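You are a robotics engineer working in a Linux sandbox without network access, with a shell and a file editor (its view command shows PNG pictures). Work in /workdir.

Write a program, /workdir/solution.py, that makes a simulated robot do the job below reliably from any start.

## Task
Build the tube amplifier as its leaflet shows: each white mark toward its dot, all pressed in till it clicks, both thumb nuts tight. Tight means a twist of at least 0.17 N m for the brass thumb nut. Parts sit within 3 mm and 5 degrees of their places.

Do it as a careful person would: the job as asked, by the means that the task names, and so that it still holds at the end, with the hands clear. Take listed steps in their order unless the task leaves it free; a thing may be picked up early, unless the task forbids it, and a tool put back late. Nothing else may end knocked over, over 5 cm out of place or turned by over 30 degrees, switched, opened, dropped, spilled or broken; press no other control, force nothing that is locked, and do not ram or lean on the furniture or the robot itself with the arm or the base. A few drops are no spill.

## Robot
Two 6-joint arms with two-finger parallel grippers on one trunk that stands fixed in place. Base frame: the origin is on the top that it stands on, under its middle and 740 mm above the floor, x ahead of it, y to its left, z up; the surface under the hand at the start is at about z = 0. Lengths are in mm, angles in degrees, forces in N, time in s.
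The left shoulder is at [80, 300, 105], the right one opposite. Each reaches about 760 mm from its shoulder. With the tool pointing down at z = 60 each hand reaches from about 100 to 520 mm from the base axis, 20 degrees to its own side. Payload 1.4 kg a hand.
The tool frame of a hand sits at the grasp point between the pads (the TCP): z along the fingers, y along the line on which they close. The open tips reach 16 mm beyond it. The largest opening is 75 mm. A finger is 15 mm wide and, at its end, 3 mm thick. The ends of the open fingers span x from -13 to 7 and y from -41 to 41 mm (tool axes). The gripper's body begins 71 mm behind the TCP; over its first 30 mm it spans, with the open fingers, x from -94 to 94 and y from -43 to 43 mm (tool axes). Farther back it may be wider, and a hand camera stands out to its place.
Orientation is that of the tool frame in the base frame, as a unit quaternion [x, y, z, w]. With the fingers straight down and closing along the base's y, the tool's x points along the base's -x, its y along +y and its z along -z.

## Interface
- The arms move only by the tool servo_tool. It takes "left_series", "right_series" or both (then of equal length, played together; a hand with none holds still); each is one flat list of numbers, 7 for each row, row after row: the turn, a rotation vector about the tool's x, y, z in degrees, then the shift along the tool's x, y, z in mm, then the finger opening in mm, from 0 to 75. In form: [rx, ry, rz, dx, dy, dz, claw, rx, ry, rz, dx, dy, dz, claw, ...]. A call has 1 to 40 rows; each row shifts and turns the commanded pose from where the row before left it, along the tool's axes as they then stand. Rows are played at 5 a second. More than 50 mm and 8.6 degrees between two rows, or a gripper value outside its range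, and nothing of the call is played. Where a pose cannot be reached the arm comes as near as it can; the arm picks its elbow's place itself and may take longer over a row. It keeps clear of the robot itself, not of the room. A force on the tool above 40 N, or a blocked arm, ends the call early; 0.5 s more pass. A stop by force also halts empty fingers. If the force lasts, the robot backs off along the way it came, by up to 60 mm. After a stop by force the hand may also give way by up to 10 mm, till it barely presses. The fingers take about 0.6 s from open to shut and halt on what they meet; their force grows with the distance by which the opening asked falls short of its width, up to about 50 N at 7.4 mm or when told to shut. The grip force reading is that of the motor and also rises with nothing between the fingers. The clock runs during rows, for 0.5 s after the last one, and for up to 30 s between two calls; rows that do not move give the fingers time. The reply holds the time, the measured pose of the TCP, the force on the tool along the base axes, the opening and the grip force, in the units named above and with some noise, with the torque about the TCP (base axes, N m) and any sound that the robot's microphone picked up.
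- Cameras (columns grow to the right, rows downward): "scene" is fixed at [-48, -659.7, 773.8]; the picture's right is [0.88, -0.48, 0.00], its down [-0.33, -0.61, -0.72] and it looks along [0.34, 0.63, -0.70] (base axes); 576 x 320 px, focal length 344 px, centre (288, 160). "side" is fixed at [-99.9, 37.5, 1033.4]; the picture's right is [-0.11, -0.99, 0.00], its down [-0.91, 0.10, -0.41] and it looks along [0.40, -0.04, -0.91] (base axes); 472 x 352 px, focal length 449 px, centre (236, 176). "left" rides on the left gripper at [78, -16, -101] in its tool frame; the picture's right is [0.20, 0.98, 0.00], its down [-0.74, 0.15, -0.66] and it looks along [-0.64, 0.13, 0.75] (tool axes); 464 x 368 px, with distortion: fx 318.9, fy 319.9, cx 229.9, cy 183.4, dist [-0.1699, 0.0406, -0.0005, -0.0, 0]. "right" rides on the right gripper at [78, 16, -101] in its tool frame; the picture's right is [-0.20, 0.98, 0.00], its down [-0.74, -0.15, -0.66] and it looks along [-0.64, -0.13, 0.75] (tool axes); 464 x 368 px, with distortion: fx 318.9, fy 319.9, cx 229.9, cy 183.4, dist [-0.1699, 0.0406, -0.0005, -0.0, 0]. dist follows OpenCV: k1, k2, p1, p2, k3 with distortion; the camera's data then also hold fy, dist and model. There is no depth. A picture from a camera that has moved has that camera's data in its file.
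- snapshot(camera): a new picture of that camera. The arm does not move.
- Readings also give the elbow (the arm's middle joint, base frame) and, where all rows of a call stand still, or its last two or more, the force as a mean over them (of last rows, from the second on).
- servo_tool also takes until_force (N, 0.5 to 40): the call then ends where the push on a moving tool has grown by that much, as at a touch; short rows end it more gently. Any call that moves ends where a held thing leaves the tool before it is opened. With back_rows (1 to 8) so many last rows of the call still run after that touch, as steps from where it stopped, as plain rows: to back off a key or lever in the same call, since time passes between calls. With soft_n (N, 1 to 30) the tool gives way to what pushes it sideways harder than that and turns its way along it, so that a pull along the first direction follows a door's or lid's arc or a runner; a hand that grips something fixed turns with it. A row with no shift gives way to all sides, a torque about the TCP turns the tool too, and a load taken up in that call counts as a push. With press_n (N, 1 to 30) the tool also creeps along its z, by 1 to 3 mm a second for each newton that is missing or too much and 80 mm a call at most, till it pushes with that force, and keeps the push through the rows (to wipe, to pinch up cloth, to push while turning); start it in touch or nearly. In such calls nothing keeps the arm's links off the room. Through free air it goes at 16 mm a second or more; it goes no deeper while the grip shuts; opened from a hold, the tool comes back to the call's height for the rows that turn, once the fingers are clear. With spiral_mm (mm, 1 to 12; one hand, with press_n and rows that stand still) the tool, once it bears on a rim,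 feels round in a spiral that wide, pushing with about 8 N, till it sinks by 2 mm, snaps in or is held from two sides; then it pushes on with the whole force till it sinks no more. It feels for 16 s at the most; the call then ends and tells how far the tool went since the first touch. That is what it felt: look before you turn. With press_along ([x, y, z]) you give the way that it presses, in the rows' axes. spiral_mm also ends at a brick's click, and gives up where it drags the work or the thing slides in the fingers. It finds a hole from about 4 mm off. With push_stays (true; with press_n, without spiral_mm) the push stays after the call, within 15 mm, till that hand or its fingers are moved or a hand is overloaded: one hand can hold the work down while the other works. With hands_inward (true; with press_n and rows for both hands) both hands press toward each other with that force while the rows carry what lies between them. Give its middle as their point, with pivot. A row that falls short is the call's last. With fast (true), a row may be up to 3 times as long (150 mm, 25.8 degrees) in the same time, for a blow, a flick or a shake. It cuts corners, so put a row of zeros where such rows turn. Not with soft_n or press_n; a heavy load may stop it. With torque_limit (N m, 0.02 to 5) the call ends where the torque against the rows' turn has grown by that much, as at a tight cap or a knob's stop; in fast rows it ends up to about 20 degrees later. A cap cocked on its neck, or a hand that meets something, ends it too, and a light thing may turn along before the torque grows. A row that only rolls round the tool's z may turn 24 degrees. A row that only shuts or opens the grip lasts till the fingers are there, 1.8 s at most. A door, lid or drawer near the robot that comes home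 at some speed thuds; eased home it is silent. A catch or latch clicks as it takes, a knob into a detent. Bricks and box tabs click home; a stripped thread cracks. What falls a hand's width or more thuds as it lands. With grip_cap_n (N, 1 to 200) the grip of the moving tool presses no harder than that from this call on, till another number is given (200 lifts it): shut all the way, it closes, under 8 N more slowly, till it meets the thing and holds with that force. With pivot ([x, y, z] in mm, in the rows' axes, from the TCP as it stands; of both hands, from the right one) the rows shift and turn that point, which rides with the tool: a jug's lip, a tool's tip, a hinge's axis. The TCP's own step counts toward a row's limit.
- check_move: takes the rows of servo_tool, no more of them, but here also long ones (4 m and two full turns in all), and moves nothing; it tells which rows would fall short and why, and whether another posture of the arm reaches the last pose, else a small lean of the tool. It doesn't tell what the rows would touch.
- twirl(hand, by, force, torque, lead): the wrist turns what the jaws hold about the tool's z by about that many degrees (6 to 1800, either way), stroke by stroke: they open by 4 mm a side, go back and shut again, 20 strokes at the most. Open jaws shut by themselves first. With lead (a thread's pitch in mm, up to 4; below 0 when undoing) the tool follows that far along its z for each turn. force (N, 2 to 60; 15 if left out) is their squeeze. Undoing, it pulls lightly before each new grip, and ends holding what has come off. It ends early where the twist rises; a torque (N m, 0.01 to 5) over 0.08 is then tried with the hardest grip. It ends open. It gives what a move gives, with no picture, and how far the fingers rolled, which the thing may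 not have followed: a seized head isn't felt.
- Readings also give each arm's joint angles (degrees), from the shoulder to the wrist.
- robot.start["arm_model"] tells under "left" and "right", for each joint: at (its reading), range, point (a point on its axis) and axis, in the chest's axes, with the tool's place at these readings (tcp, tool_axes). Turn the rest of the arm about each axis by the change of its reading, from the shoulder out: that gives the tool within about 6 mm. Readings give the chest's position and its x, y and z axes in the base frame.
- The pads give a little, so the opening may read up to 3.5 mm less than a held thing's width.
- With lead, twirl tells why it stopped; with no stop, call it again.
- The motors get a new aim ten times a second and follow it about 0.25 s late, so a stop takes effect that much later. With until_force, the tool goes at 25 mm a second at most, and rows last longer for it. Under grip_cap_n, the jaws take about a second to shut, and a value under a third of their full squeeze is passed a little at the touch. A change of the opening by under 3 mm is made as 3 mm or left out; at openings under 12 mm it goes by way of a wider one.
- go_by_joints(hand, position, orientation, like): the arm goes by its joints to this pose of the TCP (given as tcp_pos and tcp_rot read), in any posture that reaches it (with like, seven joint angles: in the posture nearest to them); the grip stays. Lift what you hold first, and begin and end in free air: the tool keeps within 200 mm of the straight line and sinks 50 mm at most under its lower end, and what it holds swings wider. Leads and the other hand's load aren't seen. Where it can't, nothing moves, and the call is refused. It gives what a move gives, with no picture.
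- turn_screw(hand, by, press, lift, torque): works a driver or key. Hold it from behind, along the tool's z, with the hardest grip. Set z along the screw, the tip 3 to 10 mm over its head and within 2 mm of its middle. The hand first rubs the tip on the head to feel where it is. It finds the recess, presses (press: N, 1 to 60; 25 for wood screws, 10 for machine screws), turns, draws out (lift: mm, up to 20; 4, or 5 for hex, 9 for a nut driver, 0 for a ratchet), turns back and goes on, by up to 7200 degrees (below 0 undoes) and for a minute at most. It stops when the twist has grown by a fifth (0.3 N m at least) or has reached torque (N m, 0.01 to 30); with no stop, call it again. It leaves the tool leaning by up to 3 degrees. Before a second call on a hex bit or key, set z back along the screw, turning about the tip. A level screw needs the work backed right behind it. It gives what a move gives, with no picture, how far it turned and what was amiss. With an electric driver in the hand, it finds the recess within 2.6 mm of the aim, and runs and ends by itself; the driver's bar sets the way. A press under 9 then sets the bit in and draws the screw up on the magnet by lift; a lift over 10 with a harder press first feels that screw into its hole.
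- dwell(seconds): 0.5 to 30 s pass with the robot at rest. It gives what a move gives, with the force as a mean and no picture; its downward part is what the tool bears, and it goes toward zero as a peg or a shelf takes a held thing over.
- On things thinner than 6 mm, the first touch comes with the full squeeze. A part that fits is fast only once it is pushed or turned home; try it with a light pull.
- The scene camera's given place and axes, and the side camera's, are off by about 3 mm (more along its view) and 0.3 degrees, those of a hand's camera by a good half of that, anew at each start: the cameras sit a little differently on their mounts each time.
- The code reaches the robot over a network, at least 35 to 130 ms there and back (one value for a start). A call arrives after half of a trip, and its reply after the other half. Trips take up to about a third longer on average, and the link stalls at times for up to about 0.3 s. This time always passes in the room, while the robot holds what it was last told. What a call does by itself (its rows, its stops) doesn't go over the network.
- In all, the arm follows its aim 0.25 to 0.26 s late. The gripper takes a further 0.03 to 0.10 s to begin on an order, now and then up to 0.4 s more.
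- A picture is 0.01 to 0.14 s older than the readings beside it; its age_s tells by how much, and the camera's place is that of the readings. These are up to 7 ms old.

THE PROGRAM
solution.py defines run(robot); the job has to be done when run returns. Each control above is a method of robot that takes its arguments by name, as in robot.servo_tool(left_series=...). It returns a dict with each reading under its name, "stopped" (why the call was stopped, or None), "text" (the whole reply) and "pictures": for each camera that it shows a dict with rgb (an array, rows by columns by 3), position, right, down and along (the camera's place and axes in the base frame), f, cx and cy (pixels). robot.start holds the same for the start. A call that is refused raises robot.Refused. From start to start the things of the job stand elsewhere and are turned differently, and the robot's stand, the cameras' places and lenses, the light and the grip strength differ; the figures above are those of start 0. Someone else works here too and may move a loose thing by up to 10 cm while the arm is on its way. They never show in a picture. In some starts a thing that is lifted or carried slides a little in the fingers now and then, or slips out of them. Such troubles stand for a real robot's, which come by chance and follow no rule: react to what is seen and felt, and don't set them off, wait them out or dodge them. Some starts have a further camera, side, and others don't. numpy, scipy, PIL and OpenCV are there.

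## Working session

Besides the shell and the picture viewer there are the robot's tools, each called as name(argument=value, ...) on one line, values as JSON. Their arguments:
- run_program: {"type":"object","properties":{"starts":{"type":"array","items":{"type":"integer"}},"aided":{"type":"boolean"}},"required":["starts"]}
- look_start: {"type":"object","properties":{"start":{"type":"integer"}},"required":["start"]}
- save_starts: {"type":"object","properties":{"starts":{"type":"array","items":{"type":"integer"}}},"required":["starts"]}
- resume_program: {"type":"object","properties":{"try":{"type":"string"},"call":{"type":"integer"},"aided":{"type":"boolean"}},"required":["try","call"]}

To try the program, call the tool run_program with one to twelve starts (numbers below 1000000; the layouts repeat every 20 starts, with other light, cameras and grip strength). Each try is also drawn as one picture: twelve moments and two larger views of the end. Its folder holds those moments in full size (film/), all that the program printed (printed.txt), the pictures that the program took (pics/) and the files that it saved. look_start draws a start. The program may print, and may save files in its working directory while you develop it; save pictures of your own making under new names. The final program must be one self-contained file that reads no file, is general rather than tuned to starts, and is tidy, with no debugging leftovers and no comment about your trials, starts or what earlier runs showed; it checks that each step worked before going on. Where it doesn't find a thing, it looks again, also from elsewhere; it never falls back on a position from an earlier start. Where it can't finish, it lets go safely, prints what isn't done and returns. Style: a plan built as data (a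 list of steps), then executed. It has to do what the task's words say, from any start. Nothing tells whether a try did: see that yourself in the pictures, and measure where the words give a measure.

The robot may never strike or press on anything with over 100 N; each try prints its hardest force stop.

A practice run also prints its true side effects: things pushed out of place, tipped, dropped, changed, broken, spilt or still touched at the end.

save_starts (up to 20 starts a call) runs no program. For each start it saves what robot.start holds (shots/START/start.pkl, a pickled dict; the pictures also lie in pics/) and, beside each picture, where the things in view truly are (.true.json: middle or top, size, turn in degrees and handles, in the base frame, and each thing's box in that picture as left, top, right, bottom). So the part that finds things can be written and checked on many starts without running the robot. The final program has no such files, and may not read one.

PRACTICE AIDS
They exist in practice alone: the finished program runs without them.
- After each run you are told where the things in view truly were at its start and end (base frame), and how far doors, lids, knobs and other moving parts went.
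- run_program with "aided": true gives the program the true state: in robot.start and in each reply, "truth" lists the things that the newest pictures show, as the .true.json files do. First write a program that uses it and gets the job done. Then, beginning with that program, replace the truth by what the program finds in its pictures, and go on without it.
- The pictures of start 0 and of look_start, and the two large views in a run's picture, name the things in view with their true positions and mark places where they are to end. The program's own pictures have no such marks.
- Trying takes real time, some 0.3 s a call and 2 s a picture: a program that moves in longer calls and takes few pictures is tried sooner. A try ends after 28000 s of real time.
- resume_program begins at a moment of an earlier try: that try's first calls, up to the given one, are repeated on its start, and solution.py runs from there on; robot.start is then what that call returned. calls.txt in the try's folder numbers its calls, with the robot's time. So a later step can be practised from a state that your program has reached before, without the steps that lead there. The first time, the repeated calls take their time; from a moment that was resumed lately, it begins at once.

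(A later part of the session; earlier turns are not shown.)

```bash
cd /workdir; cat src/g_bench.py src/f_space.py
```

```text
# ---------------------------------------------------------------- what is on the bench

# Places in the chassis' frame (y to the arm's own side), yaws and leans of calibrating looks.
CALIBRATING_LOOKS = [((-95, 20, 110), 0, 10), ((-55, 10, 105), -50, 14), ((-30, 20, 110), 20, 20),
                     ((-115, 100, 90), -30, 4), ((-125, 200, 130), -45, 10),
                     ((-60, 245, 110), -65, 18)]
# Places in the chassis' frame at which the arms look for parts, with the headings of these looks,
# and further ones for lost parts.
SURVEY_SPOTS = [(-30, 340, 0), (-10, 330, -35), (-10, 250, -35), (-50, 260, 0), (-140, 220, 0),
                (-150, 40, 0)]
FURTHER_SPOTS = [(-250, 90, 0), (-210, 190, -20), (0, 80, 0), (60, 430, 20)]


class Bench:
    """The arms, and what is known of the chassis and the parts."""

    def __init__(self, robot):
        self.link = Link(robot)
        self.arms = {hand: Arm(self.link, hand) for hand in HANDS}
        self.chassis, self.parts = None, []
        # The parts as they were first seen, and those that have since gone astray.
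        self.layout, self.missed = [], []
        self.doubted = False
        self.asides = itertools.cycle((0, 30, -20, 15, -40, 50))

    def on_chassis(self, x, y, z=0.0):
        return self.chassis @ upright((x, y, z))

    def from_chassis(self, place):
        return carry(inverse(self.chassis), place)

    def standing(self, *ignored):
        held = [arm.part for arm in self.arms.values()]
        return [part for part in self.parts if part not in ignored and part not in held]

    def loose(self, kind):
        return [part for part in self.parts if part.kind is kind and not part.fitted]

    def beneath(self, pose):
        return [part for part in self.standing()
                if np.linalg.norm((part.place - pose[:3, 3])[:2]) < 12]

    def lacking(self, kind):
        return KIT[kind] - sum(part.kind is kind for part in self.parts)

    def things(self, *ignored):
        """The robot, the chassis, the stand behind it and the parts, as obstacles."""
        spot = self.on_chassis
        blocks = [block(frame((-170, 0, 0)), 500, half=(200, 150)), block(np.eye(4), 70, 55),
                  *(block(frame(arm.base), 110, 50) for arm in self.arms.values()),
                  block(spot(-2, 0), DECK_Z + 4, half=(97, 173)),
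                  block(spot(400, 0), 500, half=(210, 2000))]
        for places, radius, top in ((SOCKETS, SOCKET_R, SOCKET_Z), (COLLARS, COLLAR_R, COLLAR_Z),
                                    (SHAFTS, SHAFT_R, SHAFT_Z), (POSTS, POST_R, POST_Z),
                                    (POSTS, STUD_R, STUD_Z)):
            blocks += [block(spot(*place), DECK_Z + top, radius) for place in places]
        rests = [block(part.pose @ frame((0, y, 0)), BAR.stands, half=(30, 4))
                 for part in self.layout if part.kind is BAR for y in (-100, 100)]
        return blocks + rests + [part.block for part in self.standing(*ignored)]

    def racks(self):
        holes = [part.place for part in self.layout if part.kind.racked]
        holes = self.from_chassis(np.reshape(holes, (-1, 3)))
        sides = [holes[holes[:, 1] * side > 0, :2] for side in (-1, 1)]
        return [block(self.on_chassis(*(side.min(0) + side.max(0)) / 2), RACK_Z,
                      half=np.ptp(side, axis=0) / 2 + 31) for side in sides if len(side)]

    def supports(self):
        """The table, the mat and the racks."""
        return [block(np.eye(4), 0.0, half=(2000, 2000)),
                block(self.on_chassis(-43, 0), MAT_Z, half=(149, 420))] + self.racks()

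    def ground(self, places):
        """The points that lie beneath places, on the supports or on the chassis' sockets."""
        deck = block(self.on_chassis(-2, 0), DECK_Z + 8, half=(95, 171))
        aside, top = beside(places, self.supports() + [deck])
        return np.c_[places[:, :2], ((aside <= 0) * top).max(0)]

    def blocks(self, *ignored):
        """All that a hand has to keep clear of on its way, also the parts not found yet."""
        unseen = [kind.stands + kind.height + 5 for kind in filter(self.lacking, KINDS)]
        floor = block(np.eye(4), max(unseen, default=MAT_Z), half=(2000, 2000))
        return self.things(*ignored) + self.racks() + [floor]

    def pillars(self, *ignored):
        """All that may hide something."""
        solids = [((0, y), 92, 0, DECK_Z - 2) for y in (-78, -26, 26, 78)]
        solids += [((x, y), 30, 0, DECK_Z - 2) for x in (-64, 60) for y in (-140, 140)]
        solids += [(post, POST_R - 1, DECK_Z, DECK_Z + POST_Z) for post in POSTS]
        return ([(*self.on_chassis(*place)[:2, 3], *size) for place, *size in solids]
                + [part.pillar for part in self.standing(*ignored)])

    def travel(self, arm, goal, *ignored):
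        """Takes a hand, with what it holds, to a pose by a free way."""
        if goal is None:
            raise Trouble("a place is out of the %s arm's reach" % arm.name)
        arm.move(*route(arm, goal, hand_and_load(arm), self.blocks(*ignored)), rest=1)
        if arm.lag > 15:
            say('NOTE astray', arm.name, gap(arm.reading, arm.aim), arm.read('contact_force'))
            if np.linalg.norm(arm.read("contact_force")) > 14:
                raise Stopped("something is in the %s hand's way" % arm.name)
            arm.aim = arm.reading
            arm.move(goal, rest=1)

    def draw_back(self, arm, rise):
        """Lifts a hand, leaning it more where it has to, or by less where it can't."""
        pose = arm.pose
        places = [pose[:3, 3] + UP * rise * share for share in (1.0, 0.7, 0.4, 0.2)]
        up = within_reach(arm, places, yaw_of(pose), lean_of(pose), (5.0, 2.0))
        if up is not None:
            arm.move(up, step=8, rest=1)

    def park(self, arm):
        if not arm.parked and self.chassis is not None:
            self.travel(arm, within_reach(arm, [arm.rest], 0, 12))

    def give_room(self, arm):
        for other in self.arms.values():
            if other is not arm:
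                self.park(other)

    def arm_at(self, place):
        return self.arms["left" if self.from_chassis(place)[1] > 0 else "right"]

    def outlook(self, arm, point, heading, distance):
        """A free pose from which the camera sees a point, from about this heading and distance."""
        blocks, points, choices = self.blocks(), hand_points(arm, arm.OPEN), []
        for aside, lean, further, lower in itertools.product(
                range(-90, 91, 15), range(0, 33, 8), (-30, 0, 30, 60, 100), (-8, 0, 7)):
            sight = turn([0, lower - 25, 0]) @ [0, 0.08 * arm.side, 1] * (distance + further)
            pose = tool_pose((0, 0, 0), heading + aside, lean)
            pose = shifted(pose, point - carry(pose, arm.lens[:3, 3] + sight))
            cost = abs(aside) + abs(further) / 2 + lean / 2 + 3 * abs(lower)
            choices.append((cost, len(choices), pose))
        return next((pose for _, _, pose in sorted(choices) if arm.chain.reaches(pose, 4.0)
                     and room_for(arm, pose, points, blocks) > 18), None)

    def looks(self, arm, points, aside=0.0):
        """Views of those points that an arm can find a place to look at."""
        self.give_room(arm)
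        for point in points:
            pose = self.outlook(arm, point, yaw_of(self.chassis) + aside, 250)
            if pose is not None:
                arm.claw = arm.OPEN
                self.travel(arm, pose)
                yield arm.look()

    def first_sight(self, arm):
        """Looks round from high up till the chassis shows."""
        for y, yaw in ((50, -10), (150, -25), (-40, 0), (220, 0), (100, 15)):
            pose = within_reach(arm, [(245, arm.side * y, 220)], arm.side * yaw, 12)
            if pose is not None:
                arm.move(pose, rest=1)
                view = arm.look()
                fit = find_chassis(view)
                if fit:
                    return view, inverse(view.pose) @ fit.pose
        raise Trouble("the chassis is not to be seen")

    def calibrate(self):
        """Finds the chassis, and learns from it how each arm's readings err."""
        for arm in self.arms.values():
            if self.chassis is None:
                way = (within_reach(arm, [place], 0, lean)
                       for place, lean in ((arm.pose[:3, 3] + (-25, 0, 50), 8), (arm.rest, 12)))
                arm.move(*(pose for pose in way if pose is not None))
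            self.park(arm)
        sightings = []
        for arm in self.arms.values():
            sightings.append(self.first_sight(arm))
            for (x, y, z), yaw, lean in CALIBRATING_LOOKS:
                self.chassis, _ = calibrate(self.arms, sightings)
                pose = within_reach(arm, [self.on_chassis(x, arm.side * y, z)[:3, 3]],
                                    yaw_of(self.chassis) + arm.side * yaw, lean)
                if pose is None:
                    continue
                self.travel(arm, pose)
                view = arm.look()
                fit = find_chassis(view) or track_chassis(view, self.chassis, 3.0)
                if fit:
                    sightings.append((view, inverse(view.pose) @ fit.pose))
            self.park(arm)
        self.chassis, agreeing = calibrate(self.arms, sightings)
        say(self.chassis[:3, 3], yaw_of(self.chassis), agreeing, *[a.chain.errors for a in self.arms.values()])
        if min(map(agreeing.count, HANDS)) < 4:
            raise Trouble("the views of the chassis do not agree")

    def follow_chassis(self):
        """Looks for the chassis anew, and takes it and all that is fitted to be where it shows."""
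        for arm in self.arms.values():
            for view in self.looks(arm, [self.on_chassis(-30, 20 * arm.side)[:3, 3]]):
                fit = track_chassis(view, self.chassis, 2.0, self.pillars()) or find_chassis(view)
                if fit:
                    moved = upright([*fit.pose[:2, 3], DECK_Z], yaw_of(fit.pose))
                    say('NOTE chassis', gap(self.chassis, moved))
                    for part in self.parts:
                        if part.fitted:
                            part.pose = moved @ inverse(self.chassis) @ part.pose
                    self.chassis = moved
                    return

    def is_free(self, part):
        """Whether a part could be here, given all else that is known."""
        kind, middle = part.kind, part.middle[None]
        underside = middle[0, 2] - (kind.girth if part.lying else kind.height / 2)
        aside, top = beside(middle, self.things(part))
        return (underside < self.ground(middle)[0, 2] + 32
                and not ((aside < 0.6 * kind.girth) & (top > underside + 8)).any())

    def standing_in(self, views, kind, level, near, spread):
        """The parts of a kind, other than the known ones, that these views show on a level."""
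        seen, known = [], [part.pillar for part in self.standing() if part.kind is kind]
        for view in views:
            centre = view.at_height(view.centre * [1, 0.65], level) if near is None else near
            reach = 240 if near is None else 130
            found = search(view, kind, np.r_[centre[:2], level], reach, self.pillars())
            seen += [part for part in found if self.is_free(part)
                     and not hidden(view.eye, 1.3 * part.middle - 0.3 * view.eye, known)]
        return [replace(part, merit=sum(other.merit - 0.45 for other in seen
                                        if np.linalg.norm(other.place - part.place) < spread))
                for part in apart(seen)]

    def lying_in(self, views, kind, near):
        """The parts of a kind that these views show lying."""
        places = carry(self.chassis, grid((-330, 175), (-540, 540), (0, 0), spacing=2.5))
        if near is not None:
            places = places[np.linalg.norm((places - near)[:, :2], axis=1) < 200]
        return filter(self.is_free, search_fallen(views, kind, self.ground(places), self.pillars()))

    def look_closely(self, part):
        """A fallen part as close looks from three sides have it; None if it does not show."""
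        along = part.heading - yaw_of(self.chassis)
        views = [view for aside in (0, 50, -50) for view in self.looks(
            self.arm_at(part.middle), [part.middle], wrap(2 * (along + aside)) / 2)]
        floor = self.ground(part.middle + grid((-25, 25), (-25, 25), (0, 0), spacing=2.5))
        seen = [confirm_fallen(views, guess, self.pillars(part)) for guess in (part, part.reversed)]
        seen += search_fallen(views, part.kind, floor, self.pillars(part))[:1]
        say('NOTE fallen', part.kind.name, len(views), [(other.middle.round().tolist(), round(bearing(other.pose[:3, 2])), round(tilt_of(other.pose)), round(float(other.merit), 2)) for other in [part] + seen])
        seen = max(seen, key=lambda other: other.merit)
        return seen if seen.lying and seen.merit > 0.17 * len(views) else None

    def take_stock(self, views, kind, anyhow, near=None):
        """Adds the lacking parts of a kind that these views show as laid out, or else anyhow."""
        found = [replace(part, merit=part.merit - 0.1 * (level != kind.stands))
                 for level in (kind.levels if anyhow else [kind.stands])
                 for part in self.standing_in(views, kind, level, near, 4 if anyhow else 7)]
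        if anyhow and kind is not BAR:
            found += [replace(part, merit=part.merit - 0.35)
                      for part in self.lying_in(views, kind, near)]
        found = sorted(apart(found), key=lambda part: -part.merit - 0.35 * part.lying)
        say('  stock', kind.name, [(part.middle.round().tolist(), round(tilt_of(part.pose)), round(float(part.merit), 2)) for part in found[:4]])
        for part in found[:self.lacking(kind) + 3]:
            if self.lacking(kind) and part.merit > (-0.34 if part.lying else 0.2):
                self.parts += filter(None, [self.look_closely(part) if part.lying else part])

    def survey(self):
        """Looks over the bench, from one side after the other, while any part is lacking."""
        for _ in range(3):
            if not any(map(self.lacking, KINDS)):
                break
            aside, again, views = next(self.asides), bool(self.parts), []
            for arm in self.arms.values():
                for x, y, heading in SURVEY_SPOTS + FURTHER_SPOTS * again:
                    spot = self.on_chassis(x, arm.side * y, -30)[:3, 3]
                    views += self.looks(arm, [spot], arm.side * (heading + aside))
            for kind in filter(self.lacking, KINDS):
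                self.take_stock(views, kind, again)
            say('NOTE survey', aside, [kind.name for kind in filter(self.lacking, KINDS)])
        if not self.layout:
            self.layout = [replace(part) for part in self.parts
                           if abs(part.place[2] - part.kind.stands) < 6 and not part.lying]

    def miss(self, part):
        """Notes that a part is not where it was."""
        self.parts.remove(part)
        self.missed.append(part)

    def gather(self):
        """Looks for the parts that have gone astray: round where they were, then everywhere."""
        while self.missed:
            part, views = self.missed[-1], []
            for shift, aside in (((0, 0), 25), ((-50, 0), -25), ((30, 60), 0), ((30, -60), 0)):
                if self.lacking(part.kind):
                    point = np.r_[part.place[:2] + shift, RACK_Z]
                    views += self.looks(self.arm_at(part.place), [point], aside)
                    if len(views) > 1:
                        self.take_stock(views, part.kind, True, part.place)
            say('NOTE gathered', part.kind.name, part.place, self.lacking(part.kind), self.parts[-1].place)
            self.missed.pop()
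        self.survey()


# ---------------------------------------------------------------- room to move

def grid(*spans, spacing=10.0):
    """The points of a box that is given by its spans."""
    ticks = [np.linspace(low, high, int(np.ceil((high - low) / spacing)) + 1)
             for low, high in spans]
    return np.stack(np.meshgrid(*ticks), -1).reshape(-1, len(spans))


@functools.lru_cache(maxsize=64)
def hand_points(arm, opening):
    """Points on the outside of a hand, in its tool frame."""
    points = [grid((-94, 7), (-50, 50), (-63, -63)),
              grid((-94, 7), (-43, 43), (-100, -100), spacing=20),
              grid((7, 64), (-25, 25), (-85, -85)), arm.lens[:3, 3] + grid(*[(-16, 16)] * 3)]
    for z in np.linspace(16, -62, 12):
        back = np.interp(z, [-62, 16], [-90, -3])
        thickness = np.interp(z, [-62, -40, -20, 0, 16], [35, 20, 12, 6, 3])
        points += [grid((back, 7), (y, y), (z, z), spacing=8)
                   for side in (-1, 1) for y in side * (opening / 2 + np.array([0, thickness]))]
    return np.vstack(points)


def hand_and_load(arm):
    """Points on a hand as it is now, and on what it holds."""
    points = hand_points(arm, round(max(arm.opening, arm.claw)))
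    return np.vstack([points, carry(arm.hold, arm.part.kind.hull())]) if arm.part else points


def block(pose, top, radius=0.0, half=(0.0, 0.0)):
    """An upright obstacle: a rectangle, grown by a radius, from the floor to its top."""
    return (*pose[:2, 3], *pose[:2, 0], *half, radius, top)


def beside(points, blocks):
    """How far each point is from each block when seen from above, and the blocks' tops."""
    x, y, cosine, sine, half_x, half_y, radius, top = np.array(blocks).T[:, :, None]
    x, y = points[:, 0] - x, points[:, 1] - y
    return np.hypot(np.maximum(np.abs(x * cosine + y * sine) - half_x, 0),
                    np.maximum(np.abs(y * cosine - x * sine) - half_y, 0)) - radius, top


def clearance(points, blocks):
    """How near the points come to the blocks; below zero within one."""
    aside, top = beside(points, blocks)
    above = points[:, 2] - top
    outside = np.hypot(np.maximum(aside, 0), np.maximum(above, 0))
    inside = np.minimum(np.maximum(aside, above), above / 4)
    return float(np.where(outside > 0, outside, inside).min())


def room_for(arm, pose, points, blocks):
    """How near a hand's points, and the thick links behind them, come to the blocks at a pose."""
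    joints = arm.chain.solve(pose)
    links = np.inf if joints is None else clearance(arm.chain.forward(joints)[2][2:], blocks) - 60
    return min(links, clearance(carry(pose, points), blocks))


def within_reach(arm, places, yaw, lean, margins=(5.0,)):
    """At the first of the places that the arm reaches well, the pose that leans least; or None."""
    leans = np.arange(lean, max(60, lean + 7), 3)
    for margin, place, more in itertools.product(margins, places, leans):
        pose = tool_pose(place, yaw, more)
        if arm.chain.reaches(pose, margin):
            return pose
    return None


def stations(arm, start, goal):
    """Poses by way of which a hand may get from start to goal."""
    found = []
    for pose, back, rise in itertools.product((start, goal), (0, 50, 110), (0, 35, 70, 110, 150)):
        place = pose[:3, 3] + UP * rise - turn(UP * yaw_of(pose))[:, 0] * back
        if (back or rise) and place[2] < 275:
            found.append(within_reach(arm, [place], yaw_of(pose), lean_of(pose)))
    for y, z in itertools.product(np.arange(-100, 301, 100) * arm.side, (170, 240)):
        place = np.array([250.0, y, z])
        found.append(within_reach(arm, [place], bearing(place - arm.base) / 2, 12))
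    return [pose for pose in found if pose is not None]


def route(arm, goal, points, blocks):
    """The poses of a short way to the goal on which the points keep clear of the blocks."""
    start = arm.pose
    least = min(4.0, *(room_for(arm, pose, points, blocks) - 1.5 for pose in (start, goal)))
    nodes = [start, goal] + stations(arm, start, goal)
    places = np.array([carry(node, [(0, 0, 0), (80, 0, -100)]).ravel() for node in nodes])
    costs = np.linalg.norm(places[:, None] - places, axis=2) + 15.0

    def hazard(first, second):
        total = 0.0
        for pose in between(first, second, 12.0, 5.0)[::-1]:
            room, lowest = room_for(arm, pose, points, blocks), carry(pose, points)[:, 2].min()
            far = np.linalg.norm(gap(start, pose)) > 25
            if room < least or far and not arm.chain.reaches(pose, 1.5):
                return np.inf
            total += 0.5 * max(0.0, 25.0 - room) ** 2 + 0.5 * max(0.0, 75.0 - lowest)
        return total

    checked = set()
    while True:
        lengths, previous = dijkstra(costs, indices=0, return_predecessors=True)
        if not np.isfinite(lengths[1]):
            raise Trouble("the %s hand finds no free way" % arm.name)
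        way = [1]
        while way[0]:
            way.insert(0, previous[way[0]])
        legs = [leg for leg in zip(way, way[1:]) if leg not in checked]
        if not legs:
            return [nodes[index] for index in way[1:]]
        for first, second in legs:
            costs[first, second] += hazard(nodes[first], nodes[second])
        checked.update(legs)
```

```bash
cd /workdir; sed -n 1,400p src/h_hands.py
```

```text
# ---------------------------------------------------------------- taking and fitting parts

# The point between the pads through which a held part's axis runs, and the finger tips' low edge.
PAD, TIP = np.array([1.0, 0.0, 8.0]), np.array([7.0, 0.0, 16.0])
# Shifts (toward the rear, to the left) and turns with which a part that does not go in is tried.
TRIES = [(0, 0, 0), (0, 0, 0), (1.5, 0, 0), (-1.5, 0, 0), (0, 1.3, 2), (0, -1.3, -2), (3, 0, 2),
         (-3, 0, -2), (1.8, 1.5, -3), (-1.8, -1.5, 3), (1.8, -1.5, 0), (-1.8, 1.5, 0)]
# The forces in N with which a part is pressed till it clicks.
FORCES = (14, 18, 22, 26, 30, 34, 38)
# Places in the chassis' frame where a part may be set down for a new grasp.
STAGES = [(-150, 0, 0), (-150, 45, 0), (-150, -45, 0), (-230, 50, 0), (-230, -50, 0),
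          *((x, y, 0) for x in (-90, -150) for y in (230, -230, 300, -300))]


@dataclass(frozen=True)
class Slot:
    """Where a part belongs, in the chassis' frame."""
    kind: Kind
    place: tuple
    seat: float                     # the height of the part when it is home
    rim: float                      # how much higher it stands when it is caught on the rim
    over: float = 0.0               # how much higher still it has to come in
    clicks: bool = True

    def __str__(self):
        side = "left " if self.place[1] > 0 else "right " if self.place[1] < 0 else "middle "
        return side * (KIT[self.kind] > 1) + self.kind.name


@dataclass
class Way:
    """How a part is to be carried: the hand's pose in the part's frame, and where the part ends."""
    cost: float
    arm: Arm = None
    part: Part = None
    grasp: np.ndarray = None
    goal: np.ndarray = None
    spin: float = 0.0               # by how much a squat part is taken to be turned


def grasp_of(kind, yaw, lean):
    """A hand's pose in the frame of the part that it holds."""
    return tool_pose(UP * kind.grip, yaw, lean) @ frame(-PAD)


def squared_up(kind, hold):
    """A part's pose in the hand once the pads have centred it."""
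    axis = hold[:3, 2] * [1, 0, 1]
    rotation = turn(np.degrees(np.cross(hold[:3, 2], axis / np.linalg.norm(axis)))) @ hold[:3, :3]
    if kind.square:
        rotation = rotation @ turn(UP * ((bearing(rotation[1]) + 45) % 90 - 45))
    middle = carry(hold, UP * kind.grip) * [1, 0, 1]
    return frame(middle - rotation[:, 2] * kind.grip, rotation)


def fit_held(view, kind, hold, pillars=()):
    """A held part as the picture has it, near the pose that it had in the hand."""
    pose, across = view.tool @ hold, view.tool[:3, 1]
    axes = np.array([np.cross(across, pose[:3, 2]), across, pose[:3, 2]])
    swing = np.radians(np.cross(np.eye(3), pose[:3, 2] * kind.grip)).T
    spread = np.array([1.2, 2.0, 1.2, 0.5, 1.2, 1.0 if kind.square else 3.0])
    whiten = np.block([[axes, axes @ swing], [np.zeros((3, 3)), axes]]) / spread[:, None]
    depth = np.r_[unit(pose[:3, 3] - view.eye), 0, 0, 0] / (0.025 * kind.height)
    return fit_part(view, kind.lifted, pose, np.vstack([whiten, depth]), pillars)


def slid_holds(view, kind, hold, count=5):
    """The likeliest poses in the hand of a part that has slid and swung between the pads."""
    shape = kind.lifted.body(carry(inverse(view.tool @ hold), view.eye), 4.0)
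    slides = grid((-15, 15), (0, 0), (-15, 24), spacing=1.0)
    middle, found = frame(carry(hold, UP * kind.grip)), []
    unlikely = 0.02 * np.abs(slides @ hold[:3, :2]).sum(1) + 0.002 * np.abs(slides @ hold[:3, 2])
    for swing in range(-30, 31, 3):
        swung = nudged(middle, np.array([0, 0, 0, 0, swing, 0])) @ inverse(middle) @ hold
        ends = (carry(swung, shape[:, :3] + step * shape[:, 3:]) for step in (0, 0.5))
        points, onward = (carry(view.tool, end + slides[:, None]) for end in ends)
        doubts = unlikely + 0.003 * abs(swing)
        scores = matches(view, points, onward) - doubts
        best = scores.argmax()
        found.append((scores[best], shifted(swung, slides[best]), doubts[best]))
    return [entry[1:] for entry in sorted(found, key=lambda entry: -entry[0])[:count]]


class Hands(Bench):
    """Takes parts and sets them down."""

    def __init__(self, robot, slots):
        super().__init__(robot)
        self.slots = slots
        # The grasp that was last attempted, and the poses at which a hand has had trouble.
        self.attempted, self.shunned = np.eye(4), []

    def part_in(self, slot):
        return next((part for part in self.beneath(self.on_chassis(*slot.place))
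                     if part.kind is slot.kind and part.fitted), None)

    def parts_for(self, slot):
        """The loose parts, from the one that has the slot's rank from right to left on."""
        rank = sum(other.kind is slot.kind and other.place[1] < slot.place[1]
                   and not self.part_in(other) for other in self.slots)
        parts = sorted(self.loose(slot.kind), key=lambda part: self.from_chassis(part.place)[1])
        if self.lacking(slot.kind):
            raise Trouble("a %s is not to be found" % slot.kind.name)
        return sorted(parts, key=lambda part: abs(parts.index(part) - rank))

    def awkwardness(self, arm, pose, opening, rise, blocks):
        """How awkward it is for a hand to be at this pose, and to come and go from above."""
        x, y, _ = self.from_chassis(pose[:3, 3])
        if (y * arm.side < (-90 if x > -110 else -160) or not arm.chain.reaches(pose, 4.0)
                or not arm.chain.reaches(shifted(pose, UP * rise))):
            return np.inf
        room = room_for(arm, pose, hand_points(arm, opening), blocks)
        shun = sum(np.exp(-np.sum((gap(pose, other) / np.repeat([50, 15], 3)) ** 2))
                   for other in self.shunned)
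        return np.inf if room < 3 else 0.25 * max(0.0, 12.0 - room) ** 2 + 4 * shun

    def strain(self, arm, pose, point):
        """How far the wrist is wound by pressing down at a point."""
        joints = arm.chain.joints_for(pose)
        wound = arm.chain.wound(joints, point - pose[:3, 3], -35.0 * UP)
        return np.linalg.norm(wound[3:]) if arm.chain.margin(joints + wound) > 1 else np.inf

    def askew(self, pose):
        return wrap(yaw_of(pose) - yaw_of(self.chassis))

    def choose_grasp(self, arm, part, home, rise, least_lean=6):
        """The easiest way for an arm to bring a part to a pose, coming in from rise above it."""
        kind, blocks = part.kind, self.things(part, *self.beneath(home)) + self.racks()
        spin = 0.0 if kind.marked else -self.askew(part.pose)
        start, best = upright(part.place, yaw_of(part.pose) + spin), Way(np.inf)
        yaws = np.arange(-180, 180, 90 if kind.square else 10)
        for lean in range(least_lean, 46, 4):
            takes, gives = np.full((2, len(yaws)), np.inf)
            for (costs, pose, up), (i, yaw) in itertools.product(
                    ((takes, start, 35), (gives, home, rise)), enumerate(yaws)):
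                hand = pose @ grasp_of(kind, yaw, lean)
                aside = abs(self.askew(hand))
                if aside < 99:
                    costs[i] = (((aside / 40) ** 2 + bool(kind.stripe) * (aside / 30) ** 4) / 2
                                + self.awkwardness(arm, hand, kind.width + 16, up, blocks))
                if costs is gives and np.isfinite(costs[i]):
                    costs[i] += self.strain(arm, hand, home[:3, 3])
            for (i, take), (j, give) in itertools.product(enumerate(takes), enumerate(gives)):
                if (i == j or not kind.marked) and take + give < best.cost:
                    best = Way(take + give, arm, part, grasp_of(kind, yaws[i] + spin, lean),
                               home @ upright((0, 0, 0), yaws[j] - yaws[i] - spin))
        return best

    def best_way(self, part, *goal):
        ways = (self.choose_grasp(arm, part, *goal) for arm in self.arms.values())
        return min(ways, key=lambda way: way.cost)

    def stages(self, part):
        """The free poses at which a part can be stood, with its mark turned more to the front."""
        kind, others = part.kind, self.things(part)
        places = [other.place for other in self.layout if other.kind is kind and kind.racked]
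        places += list(self.ground(carry(self.chassis, STAGES)) + UP * kind.spigot)
        places = [place for place in places
                  if beside(place[None], others)[0].min() > kind.radius + 8]
        return [upright(place, yaw_of(self.chassis) + share * self.askew(part.pose))
                for share in ((0, 0.5) if kind.marked else (0,)) for place in places]

    def restage(self, part, *goal):
        """Moves a part to a place from which a hand can bring it to its goal."""
        for stage in self.stages(part):
            way, pose = self.best_way(part, stage, 30), part.pose
            if way.arm:
                part.pose = way.goal
                onward, part.pose = self.best_way(part, *goal), pose
                if onward.arm:
                    self.pick(way)
                    self.set_down(way.arm, way.goal)
                    return
        raise Trouble("there is no way to hold the %s" % part.kind.name)

    def open_poses(self, part, tilt):
        """Poses at a tilt, on the mat or on the table between the arms, for which there is room."""
        kind, blocks, poses = part.kind, self.things(part) + self.racks(), []
        mat = grid((-180, 60), (-390, 390), (0, 0), spacing=30)
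        table = grid((-250, -220), (-150, 150), (0, 0), spacing=30)
        places = carry(self.chassis, np.vstack([mat, table]))
        for place, heading in itertools.product(self.ground(places), range(0, 360, 30)):
            pose = toppled(kind, place, heading, tilt)
            hull = carry(pose, kind.hull())
            levels = self.ground(hull)[:, 2]
            if levels.max() == levels.min() <= MAT_Z and beside(hull, blocks)[0].min() > 8:
                rise = kind.resting(tilt) if tilt else kind.height / 2 + kind.spigot
                poses.append(shifted(pose, UP * rise))
        return poses

    def handy(self, part, pose):
        """Whether a hand could take a part that stood at a pose's place."""
        kind, blocks = part.kind, self.things(part)
        hand = upright(pose[:3, 3], yaw_of(self.chassis)) @ grasp_of(kind, 0, 14)
        return any(self.awkwardness(arm, hand, kind.width + 16, 35, blocks) < 10
                   for arm in self.arms.values())

    def cramp(self, arm, pose, kind, blocks):
        """How awkward a pose is for a hand that comes close to the ground."""
        if not -39 < lean_of(pose) < 69 or abs(self.askew(pose)) > 140:
            return np.inf
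        opening = kind.width + 16
        points = hand_points(arm, opening)
        sag = 0.05 * np.linalg.norm((points - TIP)[:, [0, 2]], axis=1, keepdims=True)
        if clearance(carry(pose, points) - UP * sag, self.supports()) < 1:
            return np.inf
        cost = self.awkwardness(arm, pose, opening, 35, blocks)
        if np.isfinite(cost):
            cost += np.sum(((arm.chain.solve(pose) - arm.chain.home) / 50) ** 2)
            cost += 10 * (not arm.chain.reaches(pose, 10.0))
        return cost

    def fallen_grasps(self, part, pose, leans):
        """The ways to take a part from where it would lie, with the hand at these leans."""
        kind, blocks, ways = part.kind, self.things(part), []
        alongs = (-3, -7, -10) if kind.solids else (0, 12, -12)
        for arm, side, lean, along in itertools.product(self.arms.values(), (1, -1), leans, alongs):
            grasp = grasp_of(kind, 90 - 90 * side, lean + side * tilt_of(pose))
            grasp = frame((min(0.0, kind.girth - 12.5), 0, along)) @ grasp
            cost = self.cramp(arm, pose @ grasp, kind, blocks) + abs(along) / 2
            ways.append(Way(cost, arm, part, grasp))
        return [way for way in ways if np.isfinite(way.cost)]

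    def beds(self, part, tilt):
        """The open poses at a tilt from which a hand can take a part on, with the costs of that."""
        poses = self.open_poses(part, tilt)
        if tilt < 45:
            return [(0, pose) for pose in poses if self.handy(part, pose)]
        return [(way.cost, pose) for pose in poses for way in self.fallen_grasps(part, pose, [-34])
                if lean_of(way.grasp) > 0]

    def easiest(self, ways, goals):
        """The easiest of the ways, carried on to one of the goals, which come with their costs."""
        best = Way(np.inf)
        for way in sorted(ways, key=lambda way: way.cost):
            blocks = self.things(way.part)
            for cost, goal in goals:
                cost += way.cost
                if cost < best.cost:
                    cost += self.cramp(way.arm, goal @ way.grasp, way.part.kind, blocks)
                    best = replace(way, cost=cost, goal=goal) if cost < best.cost else best
        return best

    def way_up(self, part):
        """The way to stand a fallen part up; or else to lay it so that there is one.

        A squat part is let go of before it has quite come round, and tips the rest of the way.
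        Where it can't be held square, it is pinched askew and laid in the open.
        """
        kind, leans = part.kind, range(-38, 47, 4)
        square = self.fallen_grasps(part, part.pose, leans)
        askew = [replace(way, spin=spin) for spin in range(30, 180, 30) if kind.solids
                 for way in self.fallen_grasps(part, part.spun(spin), leans)]
        if part.overturned:
            choices = [(square + askew, kind.falls[0] + 15), (square + askew, 180)]
        else:
            choices = [(square, 25 * bool(kind.solids)), (square, kind.falls[0]),
                       (askew, tilt_of(part.pose))]
        found = (self.easiest(ways, self.beds(part, tilt)) for ways, tilt in choices if ways)
        return next((way for way in found if way.arm), None)

    def make_room(self, fallen):
        """The way to take a loose part that stands close to a fallen one elsewhere."""
        def distance(pose):
            return np.linalg.norm(pose[:2, 3] - fallen.middle[:2])

        near = [part for part in self.standing() if distance(part.pose) < 90
                and not (part.fitted or part.lying or part.kind is BAR)]
        for part in sorted(near, key=lambda part: distance(part.pose)):
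            ways = (self.best_way(part, stage, 30)
                    for stage in self.stages(part) if distance(stage) > 130)
            way = next((way for way in ways if way.arm), None)
            if way is not None:
                return way
        raise Trouble("there is no way to hold the fallen %s" % fallen.kind.name)

    def stand_up(self, part):
        """Takes a close look at a fallen part, and stands it up or lays it ready for that."""
        seen = self.look_closely(part)
        if seen is None:
            self.miss(part)
            raise Trouble("the fallen %s is not where it was" % part.kind.name)
        kind, tilt = part.kind, tilt_of(seen.pose)
        fall = min(kind.falls if kind.solids else [90], key=lambda fall: abs(fall - tilt))
        flat = self.ground(seen.middle[None])[0] + UP * kind.resting(fall)
        rests = abs(tilt - fall) < 8 + 6 * bool(kind.solids) and abs(flat[2] - seen.middle[2]) < 5
        part.pose = toppled(kind, flat, seen.heading, fall) if rests else seen.pose
        way = self.way_up(part) or self.make_room(part)
        self.pick(way)
        self.set_down(way.arm, way.goal)
        if way.part is part and tilt_of(way.goal) < 45:
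            foot = self.ground(way.goal[None, :3, 3])[0]
            part.pose = upright(foot + UP * part.kind.spigot, yaw_of(way.goal))

    def find_mark(self, part):
        """Looks round a part for its mark; one that does not show is taken to be at its back."""
        for aside in (0, 60, -60):
            for view in self.looks(self.arm_at(part.place), [part.middle], aside):
                if self.sight_part(view, part, 15) and part.turned:
                    return
        part.pose = upright(part.place, yaw_of(self.chassis) + 180)

    def fetch(self, slot, rise, least_lean=6):
        """Takes a part for a slot, after standing it up, turning or moving it if need be."""
        goal = (self.on_chassis(*slot.place, slot.seat), rise, least_lean)
        for _ in range(10):
            fallen = [part for part in self.standing()
                      if part.lying and (part.kind is slot.kind or part.middle[2] > DECK_Z)]
            if fallen:
                self.stand_up(fallen[0])
                continue
            parts = self.parts_for(slot)
            if slot.kind.marked and not parts[0].turned:
                self.find_mark(parts[0])
            ready = [part for part in parts
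                     if not slot.kind.marked or part.turned and abs(self.askew(part.pose)) < 40]
            for part in ready:
                way = self.best_way(part, *goal)
                if way.arm:
                    self.pick(way)
                    return way
            self.restage(parts[0], *goal)
        raise Trouble("no %s can be made ready" % slot.kind.name)

    def sight_part(self, view, part, reach):
        """Brings a loose part's pose up to date, if it shows within reach of its place."""
        pillars = self.pillars(part)
        if part.lying:
            seen = fit_fallen(view, part.kind, part.pose, pillars, 0.7)
            say('  seen', view.n, round(seen.merit, 2))
            if seen.merit > 0.4:
                middle = view.at_height(view.pixels(seen.middle), part.middle[2])
                heading = (part if part.overturned else seen).heading
                part.pose = toppled(part.kind, middle, heading, tilt_of(part.pose))
            return seen.merit > 0.4
        found = (search(view, part.kind, part.place, reach, pillars, 4)
                 or search(view, part.kind.plain, part.place, min(6, reach), pillars, 4))
        for seen in found[:1]:
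            spin = 0.0 if seen.turned else yaw_of(part.pose) - yaw_of(seen.pose)
            part.pose = upright(seen.place, yaw_of(seen.pose) + spin)
            part.turned |= seen.turned
            say('  seen', view.n, round(seen.merit, 2))
        return bool(found)

    def check_neighbours(self, view, part):
        """Makes sure that the loose parts that show round this one are where they were."""
        for other in self.standing(part):
            pillars = self.pillars(other)
            if (not other.fitted and not other.lying and other.kind is not BAR
                    and np.linalg.norm(other.place - part.place) < 130
                    and share_in_view(view, other, pillars) >= 0.8
                    and not search(view, other.kind.plain, other.place, 6, pillars, 4)):
                self.miss(other)
                raise Trouble("a %s is not where it was" % other.kind.name)

    def pick(self, way):
        """Takes a part and lifts it clear."""
        arm, part = way.arm, way.part
        kind, planned = part.kind, part.pose
        levels = [planned[2, 3]] if part.lying else kind.levels
        lowest = min(levels, key=lambda level: abs(level - planned[2, 3])) - 2.0

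        def over(rise):
            pose = shifted(part.spun(way.spin), UP * (rise + max(0.0, lowest - part.place[2])))
            return pose @ way.grasp @ frame((0, -arm.middle, 0))

        say(kind.name, arm.name, round(way.cost, 1), 'yaw', round(yaw_of(part.pose @ way.grasp)), round(yaw_of(way.goal @ way.grasp)), 'lean', round(lean_of(way.grasp)), part.place)
        self.give_room(arm)
        arm.claw, high = min(arm.OPEN, kind.width + 24), over(part.overhang + 25)
        places = [high[:3, 3] - turn(UP * yaw_of(high))[:, 0] * back for back in (30, 15, 0)]
        before = within_reach(arm, places, yaw_of(high), lean_of(high), (5.0, 2.5))
        self.attempted = over(0)
        self.travel(arm, over(35) if before is None else before)
        for rise, reach in ((20, 15), (0, 6)):
            view = arm.look()
            if not self.sight_part(view, part, reach):
                self.miss(part)
                raise Trouble("the %s is not where it was" % kind.name)
            if rise:
                self.check_neighbours(view, part)
            if abs(gap(planned, part.pose)[5]) > 15:
                raise Trouble("the %s is not turned as it was taken to be" % kind.name)
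            arm.move(over(rise), step=10, rest=1)
        arm.settle(over(0), 1.2, 3)
        say('  at', gap(planned, part.pose), gap(over(0), arm.pose))
        if np.linalg.norm(gap(arm.pose, over(0))[:3]) > 5:
            raise Trouble("the hand does not get to the %s" % kind.name)
        arm.fingers(0, 4)
        if not part.fills(arm.opening):
            raise Trouble("the fingers missed the %s" % kind.name)
        hold = squared_up(kind, inverse(arm.pose) @ part.spun(way.spin))
        arm.part = part
        arm.hold = arm.taken = shifted(hold, [0, arm.middle, 0])
        arm.nudge(UP * (kind.depth + 21), step=6)
        self.sight_held(arm, arm.look())
        arm.middle += 0.6 * (carry(arm.hold, UP * kind.grip)[1] - arm.middle)
        shortfall = part.place[2] + kind.depth + 8 - (arm.pose @ arm.hold)[2, 3]
        if shortfall > 0:
            arm.nudge(UP * shortfall, step=6)
        save_state(self, 'picked')
```

```bash
cd /workdir; sed -n 400,602p src/h_hands.py; cat src/z_run.py; cat dev/x_drop_tail.py
```

```text
        save_state(self, 'picked')

    def sight_held(self, arm, view):
        """Brings the pose of the part in the hand up to date."""
        part = arm.part
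        kind = part.kind.fallen if part.kind.marked and not part.turned else part.model
        if not part.fills(arm.opening):
            raise Trouble("the %s is lost" % kind.name)
        if part.tumbled:
            return
        seen = fit_held(view, kind, arm.taken)
        if seen.merit < 0.7:
            needed = seen.merit + 0.15
            for hold, doubt in slid_holds(view, kind, arm.taken):
                other = fit_held(view, kind, hold)
                if other.merit - doubt > needed:
                    seen, needed = other, other.merit - doubt
                    say('  SLID', gap(arm.taken, inverse(view.tool) @ other.pose))
                    arm.taken = inverse(view.tool) @ other.pose
        say('  held', view.n, round(seen.merit, 2), gap(arm.taken, inverse(view.tool) @ seen.pose))
        if seen.merit > 0.5:
            arm.hold = inverse(view.tool) @ seen.pose

    def lower(self, arm, home, weight=1.0, rim=np.inf):
        """Lets the held part down in small steps, keeping it over its home, till it bears.

        Well above the rim, a lag is more likely the joints' friction. The hand's aim is left
        by weight below where the hand ends.
        """
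        asked = rise = gap(home, arm.pose @ arm.hold)[2]
        while rise - asked < (4.0 if rise < rim + 3 else 8.0) and asked > -1.0:
            miss = gap(arm.pose, shifted(home, UP * rise) @ inverse(arm.hold))
            arm.nudge(0.6 * miss - [0, 0, 2.5, 0, 0, 0], step=2.0)
            asked, rise = asked - 2.5, gap(home, arm.pose @ arm.hold)[2]
            say('  down', round(asked, 1), gap(home, arm.pose @ arm.hold), arm.read('contact_force'))
        arm.nudge(UP * max(0.0, rise - asked - weight))
        return rise

    def let_go(self, arm, pose):
        """Leaves the held part at a pose and draws back."""
        part = arm.part
        arm.fingers(part.kind.width + 14, 3)
        part.pose, arm.part, arm.hold = pose, None, None
        self.draw_back(arm, part.overhang + 20)

    def set_down(self, arm, pose):
        """Puts the held part down on a free place, or in a hole of its rack."""
        def hand_at(rise):
            return shifted(pose, UP * rise) @ inverse(arm.hold)

        kind = arm.part.kind
        depth = kind.depth
        self.travel(arm, hand_at(depth + 20))
        self.sight_held(arm, arm.look())
        for x, y, _ in TRIES[1:]:
            arm.move(shifted(hand_at(depth + 6), (x, y, 0)), step=6)
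            arm.settle(shifted(hand_at(depth + 6), (x, y, 0)), 1.2, 3)
            if self.lower(arm, shifted(pose, (x, y, -5))) < 10 or not kind.racked:
                self.let_go(arm, pose)
                return
        raise Trouble("the %s can't be set down" % kind.name)


class Fitter(Hands):
    """Fits the parts that are plugged or pushed on."""

    def sight_chassis(self, view):
        """How the chassis appears displaced in this view; None where it does not show."""
        covered = [socket for socket in SOCKETS + COLLARS if self.beneath(self.on_chassis(*socket))]
        arm = self.arms[view.hand]
        held = [Part(arm.part.kind, view.tool @ arm.hold).pillar] if arm.part else []
        fit = track_chassis(view, self.chassis, 1.0, self.pillars() + held, covered)
        say('  chassis', view.n, fit and (fit.count, round(fit.support, 2), gap(self.chassis, fit.pose)))
        return fit and fit.pose @ inverse(self.chassis)

    def confirm_chassis(self, arm):
        """How the chassis appears displaced when it is seen from the front."""
        places = [self.on_chassis(-95, 30 * arm.side, z)[:3, 3] for z in (130, 150, 170)]
        poses = (within_reach(arm, [place], yaw_of(self.chassis), 10) for place in places)
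        self.travel(arm, next((pose for pose in poses if pose is not None and clearance(
            carry(pose, hand_and_load(arm)), self.blocks()) > 10), None))
        seen = self.sight_chassis(arm.look())
        say('NOTE confirmed chassis', seen is not None)
        if seen is None:
            self.doubted = True
            raise Trouble("the chassis is not where it was")
        return seen

    def insert(self, arm, slot, home):
        """Steers the held part into its slot, till it rests there. Tells where its home is."""
        def hand_at(rise):
            return shifted(target, UP * rise) @ inverse(arm.hold)

        def approach():
            high = hand_at(start + 22)
            self.travel(arm, high if arm.chain.reaches(high) else hand_at(start + 10))

        seen, target, start = None, home, slot.rim + slot.over
        approach()
        others = self.things(*self.beneath(home))
        for x, y, yaw in TRIES:
            for rise, within in ((start + 7, 2.5), (start + 4, 1.0)):
                view = arm.look()
                self.sight_held(arm, view)
                now = self.sight_chassis(view)
                if now is None and seen is None:
                    now = self.confirm_chassis(arm)
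                    approach()
                seen = seen if now is None else now
                target = nudged(seen @ home, np.array([x, y, 0, 0, 0, yaw]))
                points = carry(hand_at(0), hand_points(arm, slot.kind.width))
                if not arm.chain.reaches(hand_at(0), 0.5) or clearance(points, others) < -1:
                    raise Trouble("the %s does not sit right in the fingers" % slot.kind.name)
                arm.settle(hand_at(rise), within)
            self.lower(arm, target, rim=slot.rim)
            if self.press(arm, target, (6, 10)) < 8 or self.link.heard("snap"):
                return target
            start = slot.rim
            arm.move(hand_at(start + 6), step=5)
        raise Trouble("the %s does not go in" % slot)

    def press(self, arm, home, forces):
        """Presses straight down, ever harder till a click. Tells how far above home the part is."""
        rest, lever = arm.aim, home[:3, 3] - arm.pose[:3, 3]
        last, sunk, rise = 0, 0.0, gap(home, arm.pose @ arm.hold)[2]

        def push(pushes, pause=0):
            arm.play([arm.chain.loaded(rest, lever, -UP * newtons) for newtons in pushes], pause)

        for force in forces:
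            if self.link.heard("snap") or rise < -9:
                break
            try:
                push(np.arange((last if sunk < 5 else 0) + 2, force + 1, 2), 1)
            except Stopped as stop:
                say('  STOP', stop)
                return gap(home, arm.pose @ arm.hold)[2]
            sunk = rise - gap(home, arm.pose @ arm.hold)[2]
            rest, last, rise = shifted(rest, -UP * sunk), force, rise - sunk
            say('  press', force, gap(home, arm.pose @ arm.hold), arm.read('contact_force'), self.link.sounds)
        rest = shifted(rest, UP * 0.08 * last)
        push(np.linspace(last, 0, 5)[1:])
        return rise

    def sight_seat(self, arm, part):
        """How far above its home a fitted part shows; None where it does not."""
        view = arm.look()
        seen = self.sight_chassis(view)
        home = part.pose if seen is None else seen @ part.pose
        fits = (fit_part(view, part.kind, shifted(home, UP * rise), [1, 1, 2, 1, 1, 3],
                         self.pillars(part)) for rise in (0, 4, 8, 12))
        best = max(fits, key=lambda fit: fit.merit)
        say('  home', view.n, round(best.merit, 2), gap(home, best.pose))
        return gap(home, best.pose)[2] if best.merit > 0.5 else None

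    def push_home(self, arm, part, forces):
        """Presses on a fitted part's top with the finger tips, where no grip can slide."""
        top, opening = carry(part.pose, UP * part.kind.height), round(0.4 * part.kind.width)
        others, choices = self.things(part, *self.beneath(part.pose)), []
        for yaw, lean in itertools.product(range(-60, 61, 15), range(6, 46, 6)):
            pose = tool_pose(top, yaw_of(self.chassis) + yaw, lean)
            pose = pose @ frame(-TIP - (0, arm.middle, 0))
            cost = self.awkwardness(arm, pose, opening, 30, others) + (yaw / 40) ** 2
            if np.isfinite(cost):
                choices.append((cost + self.strain(arm, pose, top), len(choices), pose))
        if not choices:
            raise Trouble("no hand gets on top of the %s" % part.kind.name)
        pose = min(choices)[2]
        self.travel(arm, shifted(pose, UP * 30))
        seen = self.sight_chassis(arm.look())
        home, arm.hold = part.pose if seen is None else seen @ part.pose, inverse(pose) @ part.pose
        arm.fingers(opening)
        arm.settle(shifted(home, UP * 18) @ inverse(arm.hold))
        self.lower(arm, home)
        self.press(arm, home, forces)
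        arm.hold = None
        self.draw_back(arm, 25)
        arm.fingers(part.kind.width + 14)

    def fit(self, slot):
        """Brings a part into its slot, and sees to it that it is all the way home."""
        forces = FORCES if slot.clicks else FORCES[:3]
        if not self.part_in(slot):
            way = self.fetch(slot, slot.rim + slot.over + 12)
            self.link.sounds.clear()
            self.press(way.arm, self.insert(way.arm, slot, way.goal), forces)
            say('RESULT', slot, self.link.sounds)
            way.part.fitted = True
            self.let_go(way.arm, way.goal)
        part = self.part_in(slot)
        arm = min(self.arms.values(), key=lambda arm: np.linalg.norm(arm.pose[:3, 3] - part.place))
        for pushes in range(3):
            if self.link.heard("snap"):
                return
            rise = self.sight_seat(arm, part)
            if rise is not None and rise < 2.2 and (pushes == 2 or not slot.clicks):
                return
            if pushes < 2:
                say('NOTE push home', slot, rise)
                self.push_home(arm, part, (6, 10, *forces))
        raise Trouble("the %s is not home" % slot)


# ---------------------------------------------------------------- the plan

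@dataclass(frozen=True)
class Step:
    name: str
    action: Callable
    slot: Slot = None

    def take(self, builder):
        self.action(builder, *([self.slot] if self.slot else []))


def fitting(action, *slot, **more):
    slot = Slot(*slot, **more)
    return Step("fit the %s" % slot, action, slot)


# Getting ready, the leaflet's steps in their order, and clearing the hands.
PLAN = [
    Step("calibrate the arms", Builder.calibrate),
    Step("find the parts", Builder.survey),
    *(fitting(Builder.fit, TRANSFORMER, SOCKETS[i], SOCKET_Z, 14.4) for i in (0, 3)),
    *(fitting(Builder.fit, CAPACITOR, SOCKETS[i], SOCKET_Z, 14.4) for i in (2, 1)),
    fitting(Builder.fit, POWER_TUBE, SOCKETS[4], SOCKET_Z, 14.4),
    fitting(Builder.fit, RECTIFIER, SOCKETS[5], SOCKET_Z, 14.4),
    fitting(Builder.fit, POWER_TUBE, SOCKETS[6], SOCKET_Z, 14.4),
    *(fitting(Builder.fit, SMALL_TUBE, COLLARS[i], 0.0, 12.1, over=5) for i in (2, 0, 1)),
    *(fitting(Builder.fit, SHIELD, collar, FLANGE_Z, 12.1, over=36, clicks=False)
      for collar in COLLARS),
    *(fitting(Builder.fit, KNOB, SHAFTS[i], 1.0, 14.3) for i in (1, 0)),
    fitting(Builder.fit_bar, BAR, (0, 0), POST_Z, STUD_Z - POST_Z, clicks=False),
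    *(fitting(Builder.fit_nut, NUT, POSTS[i], POST_Z + BAR.height, 7.0, clicks=False)
      for i in (1, 0)),
    Step("take the hands clear", Builder.withdraw),
]
ATTEMPTS = 8


def attempt(builder, step, troubled=False):
    """Takes a step, and again after trouble or a fit that broke down. Tells whether it worked."""
    for _ in range(ATTEMPTS):
        try:
            if troubled:
                builder.recover()
            if troubled and step.slot:
                builder.look_again()
            save_state(builder, step.name)
            step.take(builder)
            return True
        except (Trouble, np.linalg.LinAlgError) as trouble:
            print("%s: %s" % (step.name, trouble))
            say('TROUBLE', step.name, trouble); on_trouble(builder)
            troubled = True
    return False


def run(robot):
    builder = Builder(robot, [step.slot for step in PLAN if step.slot])
    steps = list(PLAN)
    steps = steps[resumed(builder):]  # dev
    while steps and attempt(builder, steps[0]):
        steps.pop(0)
    if steps and attempt(builder, steps[-1], troubled=True):
        steps.pop()
    for step in steps:
        print("not done:", step.name)


_S = int(__import__('os').getcwd().split('start')[-1]) if 'start' in __import__('os').getcwd() else 0
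_KD = [NUT, KNOB, TRANSFORMER, CAPACITOR, POWER_TUBE, SMALL_TUBE, SHIELD, RECTIFIER][_S % 1000 // 100]
_W = [None]; _G = np.random.default_rng(_S); ATTEMPTS = 4
def _fetch(b, slot):
    arm = b.arm_at(b.on_chassis(*slot.place)[:3, 3])
    _W[0] = b.fetch(slot, 20, turning_lean(arm, b.on_chassis(*slot.place, slot.seat + 16))) if slot.kind is NUT else b.fetch(slot, slot.rim + slot.over + 12)
    v = _W[0].arm.look(); say('RESULT held', v.n, round(fit_held(v, slot.kind, _W[0].arm.hold).merit, 2))
def _drop(b, slot):
    arm = _W[0].arm; goal = shifted(_W[0].goal, UP * (slot.rim + slot.over + 18)) @ inverse(arm.hold); poses = [arm.pose]
    for p in route(arm, goal, hand_and_load(arm), b.blocks()): poses += between(poses[-1], p, 10, 5)
    k = int(_G.uniform(0.02, 0.7) * len(poses)) + 1; arm.move(*poses[1:k + 1], rest=1)
    tilted = tool_pose(arm.pose[:3, 3], yaw_of(arm.pose), lean_of(arm.pose) - _G.uniform(0, 35 if slot.kind.solids else 10))
    if arm.chain.reaches(tilted) and clearance(carry(tilted, hand_and_load(arm)), b.blocks()) > 8: arm.move(tilted)
    say('NOTE dropped', (arm.pose @ arm.hold)[:3, 3], round(tilt_of(arm.pose @ arm.hold)))
    arm.fingers(slot.kind.width + 10, 6); arm.fingers(0, 3)
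def run(robot):
    b = Builder(robot, [step.slot for step in PLAN if step.slot]); troubled = False
    for step in PLAN[:2] + [p for p in PLAN if p.slot and p.slot.kind is BAR and _KD is NUT]: attempt(b, step)
    slots = [s for s in b.slots if s.kind is _KD]
    for cycle in range(7):
        slot = slots[_S % len(slots)]
        if attempt(b, Step('fetch %d' % cycle, _fetch, slot), troubled):
            if cycle == 6: b.recover(); break
            try: _drop(b, slot)
            except Trouble as t: say('NOTE drop', t)
        else:
            say('RESULT failed', cycle); b.parts = [p for p in b.parts if not p.lying]; KIT[_KD] = len(b.loose(_KD))
            if not KIT[_KD]: break
        troubled = True
```

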